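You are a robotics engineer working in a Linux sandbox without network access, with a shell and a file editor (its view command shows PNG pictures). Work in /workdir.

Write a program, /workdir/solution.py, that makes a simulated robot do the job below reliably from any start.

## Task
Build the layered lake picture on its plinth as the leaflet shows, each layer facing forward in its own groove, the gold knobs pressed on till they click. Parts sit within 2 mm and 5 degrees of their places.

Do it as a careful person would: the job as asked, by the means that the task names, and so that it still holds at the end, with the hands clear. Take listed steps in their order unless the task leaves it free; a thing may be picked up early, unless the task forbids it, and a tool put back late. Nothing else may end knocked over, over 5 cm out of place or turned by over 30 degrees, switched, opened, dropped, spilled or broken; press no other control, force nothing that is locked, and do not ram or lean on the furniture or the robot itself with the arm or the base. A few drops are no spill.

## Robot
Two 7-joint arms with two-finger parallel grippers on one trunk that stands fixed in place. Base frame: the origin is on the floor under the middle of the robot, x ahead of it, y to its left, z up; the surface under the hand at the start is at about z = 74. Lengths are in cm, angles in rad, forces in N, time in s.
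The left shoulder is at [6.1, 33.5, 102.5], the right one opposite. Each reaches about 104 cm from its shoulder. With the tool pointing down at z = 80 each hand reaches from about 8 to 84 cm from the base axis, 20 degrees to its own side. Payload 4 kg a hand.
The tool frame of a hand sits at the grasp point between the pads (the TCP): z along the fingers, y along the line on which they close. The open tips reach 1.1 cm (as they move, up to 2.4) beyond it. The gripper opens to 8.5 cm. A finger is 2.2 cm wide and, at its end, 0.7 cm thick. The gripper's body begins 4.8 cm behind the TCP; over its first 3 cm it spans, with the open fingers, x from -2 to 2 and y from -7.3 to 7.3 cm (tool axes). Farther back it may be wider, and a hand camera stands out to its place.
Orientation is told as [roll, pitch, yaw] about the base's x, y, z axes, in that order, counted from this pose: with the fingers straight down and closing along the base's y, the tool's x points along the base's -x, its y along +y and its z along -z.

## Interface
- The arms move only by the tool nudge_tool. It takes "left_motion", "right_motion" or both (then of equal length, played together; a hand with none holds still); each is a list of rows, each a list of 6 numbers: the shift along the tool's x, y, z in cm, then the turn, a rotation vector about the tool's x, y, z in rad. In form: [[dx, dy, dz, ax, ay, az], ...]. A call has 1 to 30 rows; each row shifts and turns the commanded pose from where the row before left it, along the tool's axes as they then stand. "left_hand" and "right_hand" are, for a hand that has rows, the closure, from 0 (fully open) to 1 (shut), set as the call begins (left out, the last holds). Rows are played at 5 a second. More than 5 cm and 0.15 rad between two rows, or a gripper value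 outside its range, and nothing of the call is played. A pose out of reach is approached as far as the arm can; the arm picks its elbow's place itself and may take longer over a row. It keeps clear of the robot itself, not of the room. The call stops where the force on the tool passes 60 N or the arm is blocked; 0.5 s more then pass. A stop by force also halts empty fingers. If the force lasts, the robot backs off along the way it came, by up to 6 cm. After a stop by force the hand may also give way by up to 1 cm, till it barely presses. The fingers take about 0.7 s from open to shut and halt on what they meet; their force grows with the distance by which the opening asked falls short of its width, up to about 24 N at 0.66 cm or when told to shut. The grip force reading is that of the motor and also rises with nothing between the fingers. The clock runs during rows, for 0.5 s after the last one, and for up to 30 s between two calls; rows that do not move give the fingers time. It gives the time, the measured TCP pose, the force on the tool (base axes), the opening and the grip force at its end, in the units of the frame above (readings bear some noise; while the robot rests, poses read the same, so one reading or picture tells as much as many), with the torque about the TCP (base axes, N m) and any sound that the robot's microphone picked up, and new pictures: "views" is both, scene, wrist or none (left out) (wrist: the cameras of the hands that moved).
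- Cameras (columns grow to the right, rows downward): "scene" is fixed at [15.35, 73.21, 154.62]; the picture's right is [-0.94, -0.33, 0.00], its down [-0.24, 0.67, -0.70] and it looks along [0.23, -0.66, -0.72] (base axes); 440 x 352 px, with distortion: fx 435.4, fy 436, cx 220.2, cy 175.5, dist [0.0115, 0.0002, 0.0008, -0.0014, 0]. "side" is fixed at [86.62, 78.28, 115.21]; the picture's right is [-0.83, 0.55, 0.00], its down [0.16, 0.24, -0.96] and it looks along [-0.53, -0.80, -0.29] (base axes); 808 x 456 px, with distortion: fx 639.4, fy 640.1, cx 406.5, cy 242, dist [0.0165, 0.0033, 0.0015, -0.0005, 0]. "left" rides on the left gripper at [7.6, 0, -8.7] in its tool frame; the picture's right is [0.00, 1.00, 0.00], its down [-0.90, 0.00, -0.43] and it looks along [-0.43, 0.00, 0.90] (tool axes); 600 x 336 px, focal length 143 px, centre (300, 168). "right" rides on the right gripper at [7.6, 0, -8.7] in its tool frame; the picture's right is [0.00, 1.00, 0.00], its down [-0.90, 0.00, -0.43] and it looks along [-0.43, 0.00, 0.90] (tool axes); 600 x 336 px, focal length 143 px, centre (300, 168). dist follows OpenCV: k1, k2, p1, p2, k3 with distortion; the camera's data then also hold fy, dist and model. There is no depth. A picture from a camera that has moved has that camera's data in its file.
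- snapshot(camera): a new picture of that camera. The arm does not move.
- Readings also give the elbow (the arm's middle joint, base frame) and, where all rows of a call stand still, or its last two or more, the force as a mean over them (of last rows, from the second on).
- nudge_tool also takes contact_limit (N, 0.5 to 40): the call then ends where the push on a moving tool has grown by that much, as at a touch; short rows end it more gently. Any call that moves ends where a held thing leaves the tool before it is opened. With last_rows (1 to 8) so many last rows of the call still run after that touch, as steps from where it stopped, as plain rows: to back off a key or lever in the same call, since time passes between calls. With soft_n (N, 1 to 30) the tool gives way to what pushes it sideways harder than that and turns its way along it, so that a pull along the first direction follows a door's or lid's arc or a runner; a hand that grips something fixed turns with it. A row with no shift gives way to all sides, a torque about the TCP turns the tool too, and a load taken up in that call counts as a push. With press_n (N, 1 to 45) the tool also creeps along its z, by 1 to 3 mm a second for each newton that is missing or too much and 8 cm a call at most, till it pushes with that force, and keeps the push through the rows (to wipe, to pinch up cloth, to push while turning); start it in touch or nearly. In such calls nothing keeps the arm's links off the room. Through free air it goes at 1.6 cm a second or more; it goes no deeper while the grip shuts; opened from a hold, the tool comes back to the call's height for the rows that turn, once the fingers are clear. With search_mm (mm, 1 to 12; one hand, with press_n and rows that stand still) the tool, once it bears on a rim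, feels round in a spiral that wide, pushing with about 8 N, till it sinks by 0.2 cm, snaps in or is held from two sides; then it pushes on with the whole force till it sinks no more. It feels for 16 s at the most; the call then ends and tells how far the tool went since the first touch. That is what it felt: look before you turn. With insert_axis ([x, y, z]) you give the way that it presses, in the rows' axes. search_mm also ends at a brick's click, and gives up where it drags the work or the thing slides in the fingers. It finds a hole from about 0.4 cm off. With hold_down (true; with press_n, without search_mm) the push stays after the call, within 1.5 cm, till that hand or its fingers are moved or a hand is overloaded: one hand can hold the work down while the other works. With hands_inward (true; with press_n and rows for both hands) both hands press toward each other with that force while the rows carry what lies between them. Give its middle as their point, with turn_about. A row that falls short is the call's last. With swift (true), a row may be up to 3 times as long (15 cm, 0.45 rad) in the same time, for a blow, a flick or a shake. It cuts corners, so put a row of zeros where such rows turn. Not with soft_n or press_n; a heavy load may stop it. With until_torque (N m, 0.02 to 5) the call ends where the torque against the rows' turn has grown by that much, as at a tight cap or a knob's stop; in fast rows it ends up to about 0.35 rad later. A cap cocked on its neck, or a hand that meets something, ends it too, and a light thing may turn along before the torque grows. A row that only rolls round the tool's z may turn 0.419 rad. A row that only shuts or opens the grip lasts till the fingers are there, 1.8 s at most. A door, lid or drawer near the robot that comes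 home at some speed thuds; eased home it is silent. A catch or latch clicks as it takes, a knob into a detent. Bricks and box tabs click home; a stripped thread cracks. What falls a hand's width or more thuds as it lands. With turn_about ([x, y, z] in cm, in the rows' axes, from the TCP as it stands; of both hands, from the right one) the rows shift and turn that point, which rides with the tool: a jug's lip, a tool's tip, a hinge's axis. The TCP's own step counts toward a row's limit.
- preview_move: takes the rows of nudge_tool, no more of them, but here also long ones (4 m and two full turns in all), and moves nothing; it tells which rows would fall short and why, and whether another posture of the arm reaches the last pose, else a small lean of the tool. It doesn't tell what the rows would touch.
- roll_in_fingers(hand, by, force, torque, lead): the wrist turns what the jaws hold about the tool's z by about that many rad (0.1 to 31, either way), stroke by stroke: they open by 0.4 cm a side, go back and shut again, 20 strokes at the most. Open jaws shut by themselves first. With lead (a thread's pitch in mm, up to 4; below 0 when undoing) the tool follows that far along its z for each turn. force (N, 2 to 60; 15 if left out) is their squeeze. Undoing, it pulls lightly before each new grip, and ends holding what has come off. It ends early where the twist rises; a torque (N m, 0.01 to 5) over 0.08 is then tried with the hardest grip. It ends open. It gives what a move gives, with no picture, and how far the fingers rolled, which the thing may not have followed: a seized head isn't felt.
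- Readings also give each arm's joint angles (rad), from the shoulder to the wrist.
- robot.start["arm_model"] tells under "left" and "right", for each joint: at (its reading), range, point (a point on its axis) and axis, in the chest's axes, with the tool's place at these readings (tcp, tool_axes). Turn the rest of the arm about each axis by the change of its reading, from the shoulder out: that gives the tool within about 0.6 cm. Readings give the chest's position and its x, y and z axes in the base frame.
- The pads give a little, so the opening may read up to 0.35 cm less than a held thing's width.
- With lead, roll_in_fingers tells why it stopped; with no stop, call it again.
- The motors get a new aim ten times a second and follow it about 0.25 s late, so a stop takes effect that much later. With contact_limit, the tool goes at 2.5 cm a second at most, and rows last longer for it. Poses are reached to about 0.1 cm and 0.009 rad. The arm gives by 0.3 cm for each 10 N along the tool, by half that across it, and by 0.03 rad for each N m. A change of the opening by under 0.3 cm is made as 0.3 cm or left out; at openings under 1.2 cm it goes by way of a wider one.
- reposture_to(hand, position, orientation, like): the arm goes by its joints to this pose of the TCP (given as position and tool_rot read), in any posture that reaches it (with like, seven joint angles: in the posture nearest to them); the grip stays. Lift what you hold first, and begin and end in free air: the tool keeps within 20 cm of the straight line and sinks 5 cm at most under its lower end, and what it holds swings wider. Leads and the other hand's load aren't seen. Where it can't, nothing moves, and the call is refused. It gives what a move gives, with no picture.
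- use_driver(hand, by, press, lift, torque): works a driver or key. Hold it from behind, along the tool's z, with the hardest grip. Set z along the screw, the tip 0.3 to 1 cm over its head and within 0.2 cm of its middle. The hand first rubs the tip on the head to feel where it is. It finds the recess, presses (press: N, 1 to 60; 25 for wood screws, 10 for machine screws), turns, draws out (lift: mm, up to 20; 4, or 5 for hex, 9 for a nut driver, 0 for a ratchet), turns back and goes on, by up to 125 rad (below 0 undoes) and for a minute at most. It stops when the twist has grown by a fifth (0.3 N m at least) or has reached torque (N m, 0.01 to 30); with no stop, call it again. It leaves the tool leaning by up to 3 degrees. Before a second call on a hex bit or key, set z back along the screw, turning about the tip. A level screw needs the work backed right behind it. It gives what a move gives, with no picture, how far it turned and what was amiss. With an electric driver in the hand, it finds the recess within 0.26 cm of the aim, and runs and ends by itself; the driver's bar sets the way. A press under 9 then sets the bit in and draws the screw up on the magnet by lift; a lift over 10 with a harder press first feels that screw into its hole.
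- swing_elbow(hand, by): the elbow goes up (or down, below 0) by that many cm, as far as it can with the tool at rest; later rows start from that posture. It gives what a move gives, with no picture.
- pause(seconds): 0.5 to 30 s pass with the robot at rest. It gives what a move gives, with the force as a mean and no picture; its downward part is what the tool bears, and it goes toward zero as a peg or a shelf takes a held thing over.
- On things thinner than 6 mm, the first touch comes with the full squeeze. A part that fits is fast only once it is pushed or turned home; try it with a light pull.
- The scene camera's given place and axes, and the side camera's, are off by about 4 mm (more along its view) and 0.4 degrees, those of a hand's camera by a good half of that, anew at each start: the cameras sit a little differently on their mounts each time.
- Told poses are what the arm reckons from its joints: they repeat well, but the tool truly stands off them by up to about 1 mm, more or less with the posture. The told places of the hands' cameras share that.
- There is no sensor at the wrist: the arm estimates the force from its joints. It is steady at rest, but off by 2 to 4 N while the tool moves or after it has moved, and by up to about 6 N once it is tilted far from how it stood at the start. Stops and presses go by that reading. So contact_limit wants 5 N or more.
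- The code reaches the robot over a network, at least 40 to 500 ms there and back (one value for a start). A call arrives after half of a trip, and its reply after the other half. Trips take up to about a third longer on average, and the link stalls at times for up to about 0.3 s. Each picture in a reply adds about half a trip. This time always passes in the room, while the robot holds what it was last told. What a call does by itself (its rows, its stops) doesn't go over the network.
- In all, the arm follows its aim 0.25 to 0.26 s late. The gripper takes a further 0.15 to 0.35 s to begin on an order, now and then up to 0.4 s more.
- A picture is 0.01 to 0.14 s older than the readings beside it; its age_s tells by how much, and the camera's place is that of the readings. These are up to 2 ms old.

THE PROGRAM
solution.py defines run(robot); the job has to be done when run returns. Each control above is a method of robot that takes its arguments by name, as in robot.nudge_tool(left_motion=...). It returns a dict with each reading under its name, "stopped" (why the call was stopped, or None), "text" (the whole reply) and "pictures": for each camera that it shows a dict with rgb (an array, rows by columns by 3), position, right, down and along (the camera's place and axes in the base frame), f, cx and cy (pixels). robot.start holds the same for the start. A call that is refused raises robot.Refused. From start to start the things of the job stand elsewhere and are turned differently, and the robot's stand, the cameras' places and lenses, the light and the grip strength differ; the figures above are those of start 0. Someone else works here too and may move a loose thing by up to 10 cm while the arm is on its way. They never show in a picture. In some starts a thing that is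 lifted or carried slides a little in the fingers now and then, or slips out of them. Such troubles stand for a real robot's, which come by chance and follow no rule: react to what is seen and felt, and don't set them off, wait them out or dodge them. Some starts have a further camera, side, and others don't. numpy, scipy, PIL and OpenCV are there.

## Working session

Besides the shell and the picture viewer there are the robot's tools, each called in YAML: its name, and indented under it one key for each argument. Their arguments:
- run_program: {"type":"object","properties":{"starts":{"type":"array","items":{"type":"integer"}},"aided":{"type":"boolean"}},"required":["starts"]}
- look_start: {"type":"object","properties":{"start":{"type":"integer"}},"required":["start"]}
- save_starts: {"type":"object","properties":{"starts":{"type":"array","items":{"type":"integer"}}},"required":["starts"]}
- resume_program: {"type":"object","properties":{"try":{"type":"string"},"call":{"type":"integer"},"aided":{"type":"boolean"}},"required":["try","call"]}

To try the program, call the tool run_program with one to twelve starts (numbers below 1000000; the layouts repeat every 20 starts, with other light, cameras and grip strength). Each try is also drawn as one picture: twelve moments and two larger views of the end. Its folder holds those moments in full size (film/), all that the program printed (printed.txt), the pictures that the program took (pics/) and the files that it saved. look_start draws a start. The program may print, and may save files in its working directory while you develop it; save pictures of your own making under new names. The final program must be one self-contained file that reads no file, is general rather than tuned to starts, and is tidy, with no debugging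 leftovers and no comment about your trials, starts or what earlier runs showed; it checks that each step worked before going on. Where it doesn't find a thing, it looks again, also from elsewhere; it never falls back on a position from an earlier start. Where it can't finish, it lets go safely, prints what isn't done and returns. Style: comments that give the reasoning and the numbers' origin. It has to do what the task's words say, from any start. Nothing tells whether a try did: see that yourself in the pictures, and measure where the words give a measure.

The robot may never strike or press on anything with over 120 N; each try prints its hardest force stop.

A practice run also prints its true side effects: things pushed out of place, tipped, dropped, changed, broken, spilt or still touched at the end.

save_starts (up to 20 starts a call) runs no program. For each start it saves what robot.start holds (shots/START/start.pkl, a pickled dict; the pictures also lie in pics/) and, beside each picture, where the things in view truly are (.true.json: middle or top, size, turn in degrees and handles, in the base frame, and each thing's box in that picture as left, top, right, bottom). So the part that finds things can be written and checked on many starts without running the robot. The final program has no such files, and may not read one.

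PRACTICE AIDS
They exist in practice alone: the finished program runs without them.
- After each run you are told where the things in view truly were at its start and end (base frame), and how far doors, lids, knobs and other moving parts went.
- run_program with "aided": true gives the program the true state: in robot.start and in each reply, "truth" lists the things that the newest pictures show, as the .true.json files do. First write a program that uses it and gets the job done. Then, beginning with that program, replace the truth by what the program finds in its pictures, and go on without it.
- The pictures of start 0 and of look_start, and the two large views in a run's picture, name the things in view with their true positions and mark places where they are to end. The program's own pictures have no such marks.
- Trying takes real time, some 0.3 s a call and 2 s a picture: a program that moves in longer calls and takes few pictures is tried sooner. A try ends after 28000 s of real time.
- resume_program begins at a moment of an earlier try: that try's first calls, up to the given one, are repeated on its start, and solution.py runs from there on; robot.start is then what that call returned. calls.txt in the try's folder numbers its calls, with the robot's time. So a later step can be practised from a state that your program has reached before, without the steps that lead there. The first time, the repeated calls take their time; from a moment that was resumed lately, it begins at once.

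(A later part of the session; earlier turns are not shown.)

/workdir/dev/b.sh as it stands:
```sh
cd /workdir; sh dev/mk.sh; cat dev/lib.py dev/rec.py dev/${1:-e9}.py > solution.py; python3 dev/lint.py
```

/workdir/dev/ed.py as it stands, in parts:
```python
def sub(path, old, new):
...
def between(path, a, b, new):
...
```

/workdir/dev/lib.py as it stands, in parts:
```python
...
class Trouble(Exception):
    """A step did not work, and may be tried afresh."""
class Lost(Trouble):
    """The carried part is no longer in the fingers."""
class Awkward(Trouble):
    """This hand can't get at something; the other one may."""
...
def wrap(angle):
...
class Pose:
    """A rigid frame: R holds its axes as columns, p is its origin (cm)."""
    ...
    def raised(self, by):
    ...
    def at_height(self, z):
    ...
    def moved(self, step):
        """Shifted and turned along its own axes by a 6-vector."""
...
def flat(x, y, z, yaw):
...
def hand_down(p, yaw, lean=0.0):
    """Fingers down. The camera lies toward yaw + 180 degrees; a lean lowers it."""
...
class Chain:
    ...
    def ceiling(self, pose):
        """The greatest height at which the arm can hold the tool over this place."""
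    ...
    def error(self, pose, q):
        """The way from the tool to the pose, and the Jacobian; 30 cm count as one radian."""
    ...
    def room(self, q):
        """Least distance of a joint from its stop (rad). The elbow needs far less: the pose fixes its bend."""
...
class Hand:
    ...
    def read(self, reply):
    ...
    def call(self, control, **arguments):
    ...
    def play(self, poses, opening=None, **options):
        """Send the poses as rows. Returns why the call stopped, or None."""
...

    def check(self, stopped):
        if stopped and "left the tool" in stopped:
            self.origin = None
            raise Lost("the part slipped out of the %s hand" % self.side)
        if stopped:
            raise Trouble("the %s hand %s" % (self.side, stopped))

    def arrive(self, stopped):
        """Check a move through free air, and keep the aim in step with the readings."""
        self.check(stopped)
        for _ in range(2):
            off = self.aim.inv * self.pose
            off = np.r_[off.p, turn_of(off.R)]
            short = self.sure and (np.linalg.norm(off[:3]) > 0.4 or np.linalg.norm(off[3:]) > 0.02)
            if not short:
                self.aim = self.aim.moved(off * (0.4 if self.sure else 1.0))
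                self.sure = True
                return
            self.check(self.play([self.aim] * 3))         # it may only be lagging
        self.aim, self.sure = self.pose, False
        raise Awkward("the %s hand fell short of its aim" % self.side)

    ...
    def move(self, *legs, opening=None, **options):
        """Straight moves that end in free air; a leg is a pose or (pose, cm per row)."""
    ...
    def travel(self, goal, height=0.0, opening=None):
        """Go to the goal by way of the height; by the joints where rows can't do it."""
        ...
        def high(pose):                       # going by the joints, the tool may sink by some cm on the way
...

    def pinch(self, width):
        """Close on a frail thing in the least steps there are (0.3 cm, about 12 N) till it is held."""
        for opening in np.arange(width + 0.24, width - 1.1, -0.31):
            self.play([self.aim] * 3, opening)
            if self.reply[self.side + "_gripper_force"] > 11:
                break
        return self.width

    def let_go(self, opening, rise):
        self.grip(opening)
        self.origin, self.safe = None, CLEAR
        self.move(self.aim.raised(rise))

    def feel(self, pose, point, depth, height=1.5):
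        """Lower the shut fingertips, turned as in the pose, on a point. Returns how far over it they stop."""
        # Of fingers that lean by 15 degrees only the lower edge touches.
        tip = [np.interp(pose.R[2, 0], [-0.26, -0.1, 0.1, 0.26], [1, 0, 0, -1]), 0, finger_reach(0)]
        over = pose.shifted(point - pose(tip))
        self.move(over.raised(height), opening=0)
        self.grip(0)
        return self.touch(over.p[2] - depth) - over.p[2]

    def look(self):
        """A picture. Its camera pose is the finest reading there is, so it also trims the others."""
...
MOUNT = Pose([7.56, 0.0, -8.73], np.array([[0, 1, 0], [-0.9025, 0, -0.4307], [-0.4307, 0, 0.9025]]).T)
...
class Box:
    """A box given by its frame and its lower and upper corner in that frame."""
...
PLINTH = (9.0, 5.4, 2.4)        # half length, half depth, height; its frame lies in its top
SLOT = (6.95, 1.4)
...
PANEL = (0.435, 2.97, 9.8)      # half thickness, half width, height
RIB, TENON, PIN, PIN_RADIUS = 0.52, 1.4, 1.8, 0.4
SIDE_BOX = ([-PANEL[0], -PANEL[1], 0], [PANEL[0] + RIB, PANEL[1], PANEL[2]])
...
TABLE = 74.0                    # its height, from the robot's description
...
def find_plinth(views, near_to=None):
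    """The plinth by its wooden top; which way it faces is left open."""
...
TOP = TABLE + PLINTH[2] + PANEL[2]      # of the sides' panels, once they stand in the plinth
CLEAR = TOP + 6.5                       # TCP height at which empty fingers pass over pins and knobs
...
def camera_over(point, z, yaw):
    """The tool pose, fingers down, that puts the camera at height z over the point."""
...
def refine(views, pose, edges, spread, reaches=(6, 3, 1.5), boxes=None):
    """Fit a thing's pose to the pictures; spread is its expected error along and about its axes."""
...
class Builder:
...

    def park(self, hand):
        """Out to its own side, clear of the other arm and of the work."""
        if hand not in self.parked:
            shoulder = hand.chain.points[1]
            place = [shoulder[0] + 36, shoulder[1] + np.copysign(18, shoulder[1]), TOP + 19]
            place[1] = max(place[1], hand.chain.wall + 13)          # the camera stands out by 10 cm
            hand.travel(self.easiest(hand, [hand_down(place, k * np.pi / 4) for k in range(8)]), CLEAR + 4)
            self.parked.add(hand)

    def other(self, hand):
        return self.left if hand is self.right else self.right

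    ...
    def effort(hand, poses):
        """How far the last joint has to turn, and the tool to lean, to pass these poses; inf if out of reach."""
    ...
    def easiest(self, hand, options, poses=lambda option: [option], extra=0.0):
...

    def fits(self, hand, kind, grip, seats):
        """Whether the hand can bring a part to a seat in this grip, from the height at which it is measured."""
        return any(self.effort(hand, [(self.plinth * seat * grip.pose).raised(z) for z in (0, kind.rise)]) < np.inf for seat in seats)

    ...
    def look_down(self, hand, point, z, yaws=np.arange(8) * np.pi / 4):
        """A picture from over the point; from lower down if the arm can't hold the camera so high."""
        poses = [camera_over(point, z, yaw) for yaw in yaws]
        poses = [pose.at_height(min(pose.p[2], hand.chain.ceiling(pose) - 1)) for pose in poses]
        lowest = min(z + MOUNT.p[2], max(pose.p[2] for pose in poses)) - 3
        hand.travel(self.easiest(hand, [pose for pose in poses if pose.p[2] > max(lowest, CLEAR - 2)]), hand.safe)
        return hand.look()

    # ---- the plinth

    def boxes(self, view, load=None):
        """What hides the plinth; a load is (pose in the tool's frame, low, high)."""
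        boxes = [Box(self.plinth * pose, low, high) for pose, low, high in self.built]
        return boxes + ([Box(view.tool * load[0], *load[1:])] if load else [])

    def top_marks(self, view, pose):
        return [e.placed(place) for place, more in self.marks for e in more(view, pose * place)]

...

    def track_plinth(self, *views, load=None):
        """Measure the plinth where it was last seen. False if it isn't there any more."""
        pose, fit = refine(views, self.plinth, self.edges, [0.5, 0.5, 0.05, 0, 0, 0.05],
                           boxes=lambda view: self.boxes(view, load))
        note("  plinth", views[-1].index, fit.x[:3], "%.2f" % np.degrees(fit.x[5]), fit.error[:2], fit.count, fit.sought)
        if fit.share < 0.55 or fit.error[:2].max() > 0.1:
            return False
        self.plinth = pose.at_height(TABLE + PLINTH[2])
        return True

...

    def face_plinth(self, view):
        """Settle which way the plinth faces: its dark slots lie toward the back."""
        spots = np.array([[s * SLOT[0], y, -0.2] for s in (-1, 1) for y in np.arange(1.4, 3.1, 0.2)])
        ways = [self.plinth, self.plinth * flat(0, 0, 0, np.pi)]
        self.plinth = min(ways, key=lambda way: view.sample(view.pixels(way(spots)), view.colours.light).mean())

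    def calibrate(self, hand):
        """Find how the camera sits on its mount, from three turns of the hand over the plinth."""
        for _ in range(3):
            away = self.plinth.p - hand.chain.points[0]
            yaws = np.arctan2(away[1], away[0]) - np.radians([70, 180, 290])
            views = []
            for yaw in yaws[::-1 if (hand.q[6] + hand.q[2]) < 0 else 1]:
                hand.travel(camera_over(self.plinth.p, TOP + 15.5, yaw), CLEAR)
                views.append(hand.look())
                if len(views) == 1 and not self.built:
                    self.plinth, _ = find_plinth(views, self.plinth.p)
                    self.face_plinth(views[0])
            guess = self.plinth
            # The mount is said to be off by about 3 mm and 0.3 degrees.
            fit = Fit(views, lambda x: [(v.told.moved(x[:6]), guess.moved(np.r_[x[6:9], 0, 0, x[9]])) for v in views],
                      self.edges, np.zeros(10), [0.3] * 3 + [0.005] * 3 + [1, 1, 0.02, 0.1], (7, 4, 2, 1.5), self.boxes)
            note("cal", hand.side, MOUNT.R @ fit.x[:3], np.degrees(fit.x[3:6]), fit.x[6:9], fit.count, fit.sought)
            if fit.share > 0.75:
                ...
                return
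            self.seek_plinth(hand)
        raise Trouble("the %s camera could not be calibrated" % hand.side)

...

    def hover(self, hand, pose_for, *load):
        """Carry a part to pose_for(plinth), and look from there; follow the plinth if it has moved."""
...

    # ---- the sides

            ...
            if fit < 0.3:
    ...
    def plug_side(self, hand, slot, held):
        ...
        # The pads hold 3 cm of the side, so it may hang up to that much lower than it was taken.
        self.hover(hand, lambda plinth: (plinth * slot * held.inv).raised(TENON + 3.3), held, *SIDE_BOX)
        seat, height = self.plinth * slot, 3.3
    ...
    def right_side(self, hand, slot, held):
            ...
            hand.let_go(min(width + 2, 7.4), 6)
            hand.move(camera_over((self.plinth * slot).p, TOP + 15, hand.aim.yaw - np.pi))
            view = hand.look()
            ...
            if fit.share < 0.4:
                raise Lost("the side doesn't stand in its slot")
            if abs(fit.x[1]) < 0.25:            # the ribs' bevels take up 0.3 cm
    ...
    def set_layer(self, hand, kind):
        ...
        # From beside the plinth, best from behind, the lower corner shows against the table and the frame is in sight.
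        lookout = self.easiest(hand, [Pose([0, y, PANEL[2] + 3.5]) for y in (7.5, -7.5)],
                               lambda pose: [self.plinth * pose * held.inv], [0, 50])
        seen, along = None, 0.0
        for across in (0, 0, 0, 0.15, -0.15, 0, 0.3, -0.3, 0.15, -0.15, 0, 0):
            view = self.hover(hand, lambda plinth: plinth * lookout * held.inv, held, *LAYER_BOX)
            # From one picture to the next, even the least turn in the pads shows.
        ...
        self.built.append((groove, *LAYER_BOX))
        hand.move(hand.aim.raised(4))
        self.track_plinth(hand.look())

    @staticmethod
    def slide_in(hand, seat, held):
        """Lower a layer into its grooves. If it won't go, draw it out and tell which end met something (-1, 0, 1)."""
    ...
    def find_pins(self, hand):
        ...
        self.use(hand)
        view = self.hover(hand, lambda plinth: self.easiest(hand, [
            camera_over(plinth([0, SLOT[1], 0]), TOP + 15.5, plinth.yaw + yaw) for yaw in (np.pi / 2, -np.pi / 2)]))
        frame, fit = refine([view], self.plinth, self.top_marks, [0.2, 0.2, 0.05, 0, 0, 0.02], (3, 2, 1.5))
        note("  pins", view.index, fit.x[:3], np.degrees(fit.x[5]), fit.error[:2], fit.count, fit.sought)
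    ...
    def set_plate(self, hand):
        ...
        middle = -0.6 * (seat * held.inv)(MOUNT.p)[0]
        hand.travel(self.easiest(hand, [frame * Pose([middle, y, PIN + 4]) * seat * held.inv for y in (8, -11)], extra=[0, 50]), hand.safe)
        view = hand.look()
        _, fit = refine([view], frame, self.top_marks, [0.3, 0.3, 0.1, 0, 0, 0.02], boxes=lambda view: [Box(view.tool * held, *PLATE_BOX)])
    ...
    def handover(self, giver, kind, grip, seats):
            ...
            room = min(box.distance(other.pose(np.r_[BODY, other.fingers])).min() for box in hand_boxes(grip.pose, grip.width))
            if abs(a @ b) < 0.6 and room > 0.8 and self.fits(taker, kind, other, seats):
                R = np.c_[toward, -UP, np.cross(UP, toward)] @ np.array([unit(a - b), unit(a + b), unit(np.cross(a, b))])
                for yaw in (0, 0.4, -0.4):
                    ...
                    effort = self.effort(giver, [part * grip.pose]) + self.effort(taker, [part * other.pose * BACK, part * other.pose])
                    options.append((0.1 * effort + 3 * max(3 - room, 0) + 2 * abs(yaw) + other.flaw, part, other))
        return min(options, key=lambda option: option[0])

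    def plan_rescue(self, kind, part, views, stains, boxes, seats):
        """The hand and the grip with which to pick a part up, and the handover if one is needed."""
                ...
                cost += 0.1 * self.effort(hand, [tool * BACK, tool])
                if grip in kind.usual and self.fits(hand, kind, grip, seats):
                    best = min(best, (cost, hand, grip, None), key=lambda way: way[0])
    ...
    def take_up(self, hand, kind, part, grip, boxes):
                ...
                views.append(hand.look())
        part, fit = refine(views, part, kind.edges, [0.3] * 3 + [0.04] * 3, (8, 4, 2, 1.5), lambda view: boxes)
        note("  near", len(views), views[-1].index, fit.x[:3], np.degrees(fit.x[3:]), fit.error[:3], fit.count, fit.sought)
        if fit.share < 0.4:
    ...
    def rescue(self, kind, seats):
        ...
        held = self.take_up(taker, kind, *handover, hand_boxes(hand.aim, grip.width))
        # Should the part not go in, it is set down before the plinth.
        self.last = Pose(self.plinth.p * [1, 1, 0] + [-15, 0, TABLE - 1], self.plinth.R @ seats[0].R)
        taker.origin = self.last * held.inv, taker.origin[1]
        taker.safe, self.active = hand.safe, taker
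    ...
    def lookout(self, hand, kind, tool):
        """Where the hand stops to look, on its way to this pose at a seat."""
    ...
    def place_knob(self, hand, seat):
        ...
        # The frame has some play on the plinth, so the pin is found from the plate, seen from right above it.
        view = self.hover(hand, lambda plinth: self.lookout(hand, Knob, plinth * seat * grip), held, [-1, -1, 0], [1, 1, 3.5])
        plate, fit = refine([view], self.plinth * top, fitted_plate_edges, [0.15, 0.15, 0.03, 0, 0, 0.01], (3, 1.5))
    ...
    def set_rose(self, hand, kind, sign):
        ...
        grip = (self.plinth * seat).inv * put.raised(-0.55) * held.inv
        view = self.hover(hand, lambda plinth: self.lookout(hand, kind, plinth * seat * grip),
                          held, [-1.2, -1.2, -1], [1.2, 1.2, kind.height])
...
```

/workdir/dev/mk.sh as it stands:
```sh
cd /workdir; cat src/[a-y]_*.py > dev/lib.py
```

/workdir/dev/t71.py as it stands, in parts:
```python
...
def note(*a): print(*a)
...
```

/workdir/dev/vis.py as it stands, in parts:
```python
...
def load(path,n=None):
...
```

View /workdir/v/a.png

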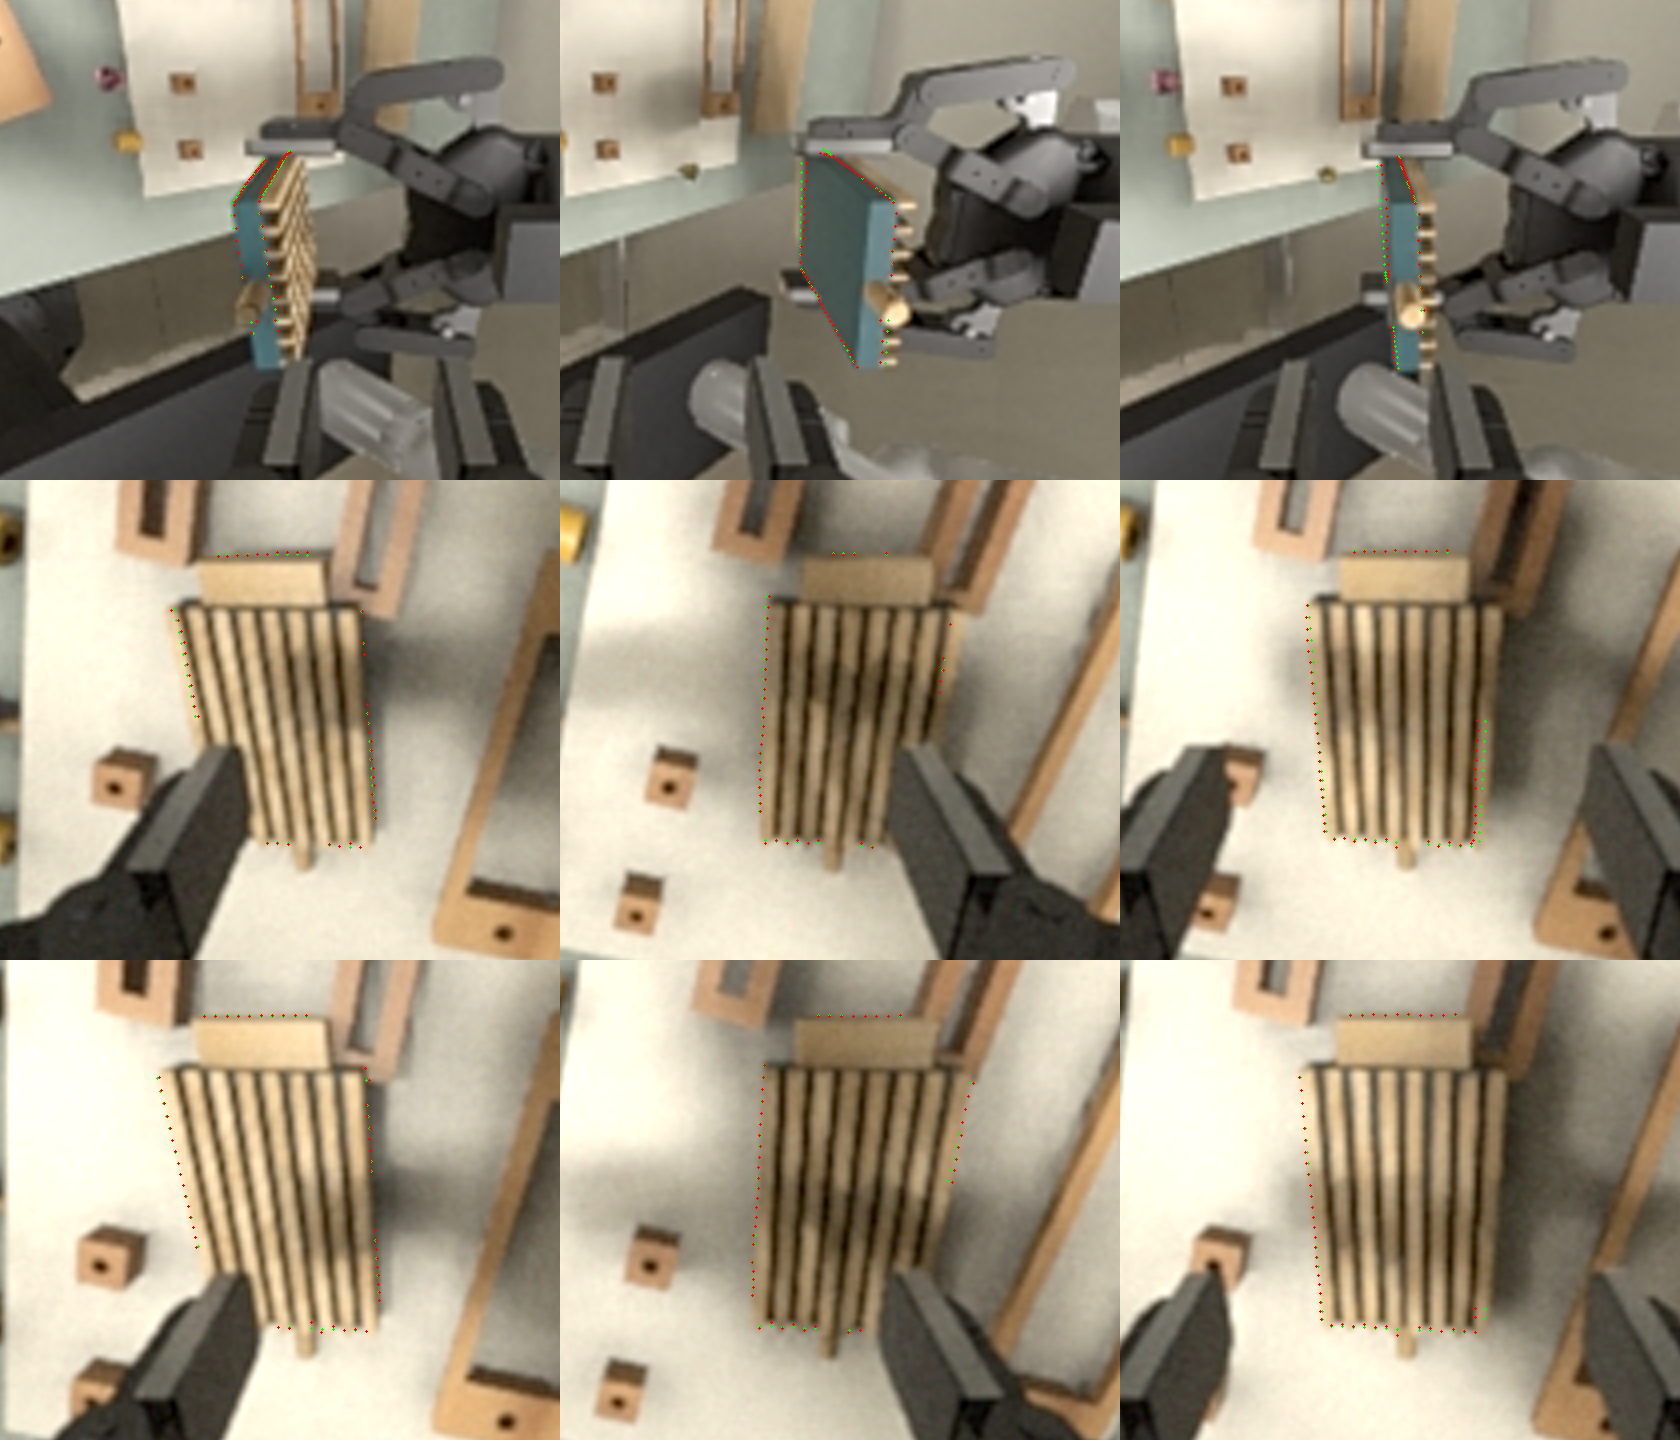

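```bash
cd /workdir; cat > /tmp/e.py <<'E'
exec(open('/workdir/dev/ed.py').read())
# hand
between('b_arm','    def check(self, stopped):','    def arrive(','''    def check(self, stopped):
        if stopped and "left the tool" in stopped:
            self.call("pause", seconds=0.5)
            if self.width < 8.5 * (1 - self.closure) + 0.12:       # a part that has only shifted keeps the fingers apart
                self.origin = None
                raise Lost("the part slipped out of the %s hand" % self.side)
        if stopped:
            raise Trouble("the %s hand %s" % (self.side, stopped))

''')
between('b_arm','    def pinch(self, width):','    def feel(','''    def pinch(self, width):
        """Close on a frail thing in the least steps there are (0.3 cm, about 12 N) till it is held."""
        def bears(opening):
            self.play([self.aim] * 3, opening)
            return self.reply[self.side + "_gripper_force"] > 11

        for opening in np.arange(width + 0.24, width - 1.1, -0.31):
            if bears(opening) and bears(None):          # the motor's force also rises while the fingers move
                break
        return self.width

    def rise(self, by):
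        """Go up by that much, or as far as the arm reaches."""
        with suppress(Awkward):
            self.move(self.aim.raised(by))

    def let_go(self, opening, rise):
        self.grip(opening)
        self.origin, self.safe = None, CLEAR
        self.rise(rise)

''')
# builder: hands
between('m_builder','    def park(self, hand):','    def other(','''    def park(self, hand):
        """Out to its own side, clear of the other arm and of the work."""
        if hand not in self.parked:
            shoulder = hand.chain.points[1]
            place = [shoulder[0] + 36, shoulder[1] + np.copysign(18, shoulder[1]), TOP + 19]
            place[1] = max(place[1], hand.chain.wall + 13)          # the camera stands out by 10 cm
            self.reach(hand, [hand_down(place, k * np.pi / 4) for k in range(8)], CLEAR + 4)
            self.parked.add(hand)

''')
between('m_builder','    def fits(self, hand','    # ---- the plinth','''    def reach(self, hand, poses, height, extra=0.0):
        """Go to the easiest of these poses to which there is a way."""
        efforts = np.array([self.effort(hand, [pose]) for pose in poses]) + extra
        for k in np.argsort(efforts)[:min(np.isfinite(efforts).sum(), 3)]:
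            with suppress(Awkward):
                return hand.travel(poses[k], height)
        raise Awkward("out of the %s hand's reach" % hand.side)

    def strain(self, hand, kind, grip, seats):
        """The least effort of bringing a part to a seat in this grip, from the height at which it is measured."""
        return min(self.effort(hand, [(self.plinth * seat * grip.pose).raised(z) for z in (kind.rise, 0)]) for seat in seats)

    def easiest_grip(self, hand, kind, part, seats):
        """The tool's pose on a part, and the width, of the grip that best suits its place and one of its seats."""
        ways = list(product(kind.usual[:kind.plain], seats))
        grip, _ = self.easiest(hand, ways, lambda way: [part * way[0].pose, self.plinth * way[1] * way[0].pose],
                               [grip.flaw + 50 * np.isinf(self.strain(hand, kind, grip, [seat])) for grip, seat in ways])
        return grip.pose, grip.width

    def look_down(self, hand, point, z, yaws=np.arange(8) * np.pi / 4):
        """A picture from over the point; from lower down if the arm can't hold the camera so high."""
        poses = [camera_over(point, z, yaw) for yaw in yaws]
        poses = [pose.at_height(min(pose.p[2], hand.chain.ceiling(pose) - 1)) for pose in poses]
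        lowest = min(z + MOUNT.p[2], max(pose.p[2] for pose in poses)) - 3
        self.reach(hand, [pose for pose in poses if pose.p[2] > max(lowest, CLEAR - 2)], hand.safe)
        return hand.look()

''')
between('m_builder','    def boxes(self, view, load=None):','    def top_marks','''    def boxes(self, view, load=None, plinth=None):
        """What hides the plinth; a load is (pose in the tool's frame, low, high)."""
        boxes = [Box((plinth or self.plinth) * pose, low, high) for pose, low, high in self.built]
        return boxes + ([Box(view.tool * load[0], *load[1:])] if load else [])

''')
between('m_builder','    def track_plinth(self','    def face_plinth','''    def track_plinth(self, view, load=None, guesses=()):
        """Measure the plinth near where it was last seen, or near other guesses. False if it isn't there."""
        def fitted(guess, *reaches):
            return refine([view], guess, self.edges, [0.5, 0.5, 0.05, 0, 0, 0.05], (*reaches, 6, 3, 1.5),
                          lambda view: self.boxes(view, load, guess))

        pose, fit = fitted(self.plinth)
        if fit.share < 0.75:
            pose, fit = max([(pose, fit), fitted(self.plinth, 14, 10), *map(fitted, guesses)], key=lambda found: found[1].share)
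        note("  plinth", view.index, fit.x[:3], "%.2f" % np.degrees(fit.x[5]), fit.error[:2], fit.count, fit.sought)
        if fit.share < 0.55 or fit.error[:2].max() > 0.1:
            return False
        self.plinth = pose.at_height(TABLE + PLINTH[2])
        return True

    def seek_plinth(self, hand):
        """Look for the plinth from high up. What is built on it hides part of it, so its wood is only a hint."""
        for shift in ([0, 0], [-6, -8], [-6, 8]):
            view = self.look_down(hand, self.plinth.p[:2] + shift, TOP + 27)
            pose, _ = find_plinth([view], self.plinth.p)
            pose = pose * flat(0, 0, 0, np.pi * (abs(wrap(pose.yaw - self.plinth.yaw)) > np.pi / 2))
            note("  sought plinth", pose.p)
            if self.track_plinth(view, None, [pose * Pose([x, y, 0]) for x in np.arange(-3, 4, 1.5) for y in (-1.5, 0, 1.5)]):
                return
        raise Trouble("the plinth isn't to be seen")

''')
between('m_builder','    def hover(self, hand','    # ---- the sides','''    def hover(self, hand, poses_for, *load):
        """Go to one of poses_for(plinth), the first if it can be, and look; follow the plinth if it has moved."""
        for _ in range(3):
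            poses = poses_for(self.plinth)
            self.reach(hand, poses, hand.safe, 25 * np.arange(len(poses)))
            view = hand.look()
            if self.track_plinth(view, load):
                return view
            self.seek_plinth(hand)
        raise Trouble("the plinth can't be measured")

''')
sub('m_builder','lambda plinth: (plinth * slot * held.inv).raised(TENON + 3.3), held','lambda plinth: [(plinth * slot * held.inv).raised(TENON + 3.3)], held')
between('m_builder','''            hand.move(camera_over((self.plinth * slot).p, TOP + 15''','''                self.seek_plinth(hand)
            seat = self.plinth * slot''','''            self.last, self.astray = self.plinth * slot, True       # should the check fail, this is where to look
            view = self.look_down(hand, self.last.p, TOP + 15, hand.aim.yaw + np.arange(4) * np.pi / 2)
            if not self.track_plinth(view, (view.tool.inv * self.last, *SIDE_BOX)):
''')
sub('m_builder','raise Lost("the side doesn\'t stand in its slot")','raise Trouble("the side doesn\'t stand in its slot")')
between('m_builder','        lookout = self.easiest(hand, [Pose([0, y','        seen, along = None','''        lookouts = [Pose([0, y, PANEL[2] + 3.5]) for y in (7.5, -7.5)]
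''')
sub('m_builder','lambda plinth: plinth * lookout * held.inv, held','lambda plinth: [plinth * pose * held.inv for pose in lookouts], held')
sub('m_builder','''        hand.move(hand.aim.raised(4))
        self.track_plinth(hand.look())

    @staticmethod
    def slide_in''','''        hand.rise(4)
        self.track_plinth(hand.look())

    @staticmethod
    def slide_in''')
between('m_builder','        view = self.hover(hand, lambda plinth: self.easiest(hand, [','        frame, fit = refine([view], self.plinth, self.top_marks','''        view = self.hover(hand, lambda plinth: sorted(
            (camera_over(plinth([0, SLOT[1], 0]), TOP + 15.5, plinth.yaw + yaw) for yaw in (np.pi / 2, -np.pi / 2)),
            key=lambda pose: self.effort(hand, [pose])))
''')
sub('m_builder','''        hand.travel(self.easiest(hand, [frame * Pose([middle, y, PIN + 4]) * seat * held.inv for y in (8, -11)], extra=[0, 50]), hand.safe)
''','''        self.reach(hand, [frame * Pose([middle, y, PIN + 4]) * seat * held.inv for y in (8, -11)], hand.safe, [0, 50])
''')
# rescue
sub('n_rescue','''            if abs(a @ b) < 0.6 and room > 0.8 and self.fits(taker, kind, other, seats):
''','''            if abs(a @ b) < 0.6 and room > 0.8:
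                strain = self.strain(taker, kind, other, seats)
''')
sub('n_rescue','(0.1 * effort + 3 * max(3 - room, 0)','(0.1 * effort + 0.2 * strain + 3 * max(3 - room, 0)')
sub('n_rescue','if grip in kind.usual and self.fits(hand, kind, grip, seats):','if grip in kind.usual and self.strain(hand, kind, grip, seats) < np.inf:')
sub('n_rescue','''        part, fit = refine(views, part, kind.edges, [0.3] * 3 + [0.04] * 3, (8, 4, 2, 1.5), lambda view: boxes)
''','''        # Its height is the least sure, so the fit starts from two.
        part, fit = max((refine(views, part.raised(z), kind.edges, [0.3] * 3 + [0.05] * 3, (10, 6, 3, 1.5), lambda view: boxes)
                         for z in (0, 0.7)), key=lambda found: found[1].share)
''')
sub('n_rescue','''        # Should the part not go in, it is set down before the plinth.
        self.last = Pose(self.plinth.p * [1, 1, 0] + [-15, 0, TABLE - 1], self.plinth.R @ seats[0].R)
''','''        # Should the part not go in, it is set down before the plinth or behind it, wherever there is more room.
        x = self.plinth.p[0] + 14 * np.sign(self.leaflet_x + 20 - 2 * self.plinth.p[0])
        self.last = Pose([x, self.plinth.p[1], TABLE - 1], self.plinth.R @ seats[0].R)
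''')
# small
sub('o_small','lambda plinth: self.lookout(hand, Knob, plinth * seat * grip),','lambda plinth: [self.lookout(hand, Knob, plinth * seat * grip)],')
sub('o_small','lambda plinth: self.lookout(hand, kind, plinth * seat * grip),','lambda plinth: [self.lookout(hand, kind, plinth * seat * grip)],')
sub('o_small','''            hand.move(hand.aim.raised(4))
            if clicked:''','''            hand.rise(4)
            if clicked:''')
sub('o_small','''        hand.move(hand.aim.raised(4))
        if high < -0.35:''','''        hand.rise(4)
        if high < -0.35:''')
E
python3 /tmp/e.py; sh dev/b.sh; grep -n "self.fits\|track_plinth(" src/*.py | cut -c1-150; cat dev/ed.py
```

```text
never used: ['TRUTH', 'os', 'run', 'truth']
unused in cue {'view'}
src/m_builder.py:134:    def track_plinth(self, view, load=None, guesses=()):
src/m_builder.py:156:            if self.track_plinth(view, None, [pose * Pose([x, y, 0]) for x in np.arange(-3, 4, 1.5) for y in (-1.5, 0, 1.5)]):
src/m_builder.py:215:            if self.track_plinth(view, load):
src/m_builder.py:332:            if not self.track_plinth(view, (view.tool.inv * self.last, *SIDE_BOX)):
src/m_builder.py:413:        self.track_plinth(hand.look())
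src/m_builder.py:515:        self.track_plinth(hand.look())
def sub(path, old, new):
    path='/workdir/src/'+path+'.py'; s=open(path).read()
    assert s.count(old)==1, (path, s.count(old), old[:60])
    open(path,'w').write(s.replace(old,new))
def between(path, a, b, new):
    path='/workdir/src/'+path+'.py'; s=open(path).read(); i=s.index(a); j=s.index(b,i) if b else len(s)
    open(path,'w').write(s[:i]+new+s[j:])
```

```bash
cd /workdir; ls; wc -l src/*; cat dev/b.sh dev/mk.sh; cat dev/e9.py; cat dev/rec.py
```

```text
__pycache__
bak
dev
pics
runs
shots
solution.py
src
start0
v
    95 src/a_head.py
   327 src/b_arm.py
   215 src/c_view.py
   152 src/d_models.py
   185 src/e_plan.py
   267 src/f_small.py
   257 src/g_fallen.py
   515 src/m_builder.py
   155 src/n_rescue.py
   391 src/o_small.py
  2559 total
cd /workdir; sh dev/mk.sh; cat dev/lib.py dev/rec.py dev/${1:-e9}.py > solution.py; python3 dev/lint.py
cd /workdir; cat src/[a-y]_*.py > dev/lib.py

def run(robot):
    robot=Spy(robot)
    try: Builder(robot).build()
    except Exception:
        note(traceback.format_exc()[-900:]); print('CRASH')
    finally: save()


# ---- development only: keep every picture with the truth beside it
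import pickle, sys, os, traceback
np.set_printoptions(suppress=True, precision=2, linewidth=200)
LOG = []
TRUTH = {}
NOTES = open('notes.txt', 'w')
def note(*a):
    print(*a, file=NOTES, flush=True)
class Spy:
    def __init__(self, robot):
        self.r = robot; self.start = robot.start; self.Refused = robot.Refused; self.n = 0; self.t = 0
        self.keep(robot.start)
    def keep(self, reply):
        self.truth = reply.get('truth') or getattr(self, 'truth', None)
        if 'time_s' in reply and 'left_position' in reply: self.arm = reply
        self.t = reply.get('time_s', self.t)
    def __getattr__(self, name):
        def call(**k):
            if name == 'swing_elbow': note('   before swing', np.array(self.arm[k['hand'] + '_joint angles']))
            reply = getattr(self.r, name)(**k); self.n += 1; self.keep(reply); self.last = reply
            if name != 'snapshot' and name != 'preview_move':
                s = 'left' if 'left_motion' in k or k.get('hand') == 'left' else 'right'
                opts = {a: b for a, b in k.items() if not a.endswith('_motion') and a not in ('position', 'like', 'orientation')}
                if name != 'nudge_tool' or reply['stopped'] or 'reach' in reply['text'] or 'heard' in reply['text'] or 'sound' in reply['text']:
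                    extra = [l for l in reply['text'].split('\n') if not l.startswith(('left_', 'right_', 'chest', 'time_s'))]
                    note('   #%d t%.0f' % (self.n, self.t), name[:5], s[0], opts, np.array(reply[s + '_position']), 'F', np.array(reply[s + '_force']), 'w', reply[s + '_gripper_width'], ' | '.join(e.split('; the commanded')[0] for e in extra if 'joints allow' not in e)[:230], np.array(reply[s + '_joint angles']) if name != 'nudge_tool' else '')
            return reply
        return call
_look = Hand.look
def look(self, *a, **k):
    aim = self.aim
    v = _look(self, *a, **k); r = self.robot.last
    f = sys._getframe(1); tag = f.f_code.co_name + '<' + f.f_back.f_code.co_name
    LOG.append(dict(tag=tag, n=self.robot.n, side=self.side, pic=r['pictures'][self.side], ap=aim.p, aR=aim.R, w=self.width, q=self.q,
                    fp=self.fix.p, fR=self.fix.R, truth=r.get('truth'), t=self.robot.t))
    v.index = len(LOG) - 1
    if 0.1 < self.width and self.origin and r.get('truth'):
        t = min((t for t in r['truth'] if 'board' not in t['name'] and 'plinth' not in t['name']), default=None,
                key=lambda t: np.linalg.norm(np.array(t['centre']) - v.tool([0, 0, {12.9: 4.4, 1.4: 4.1}.get(t['size'][0], 1.8)])))
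        if t: note('  ~true in hand', v.index, t['name'], v.tool.inv(t['centre']), 'tilt', t['tilt'])
    return v
Hand.look = look
def save():
    pickle.dump(LOG, open('log.pkl', 'wb'))
```

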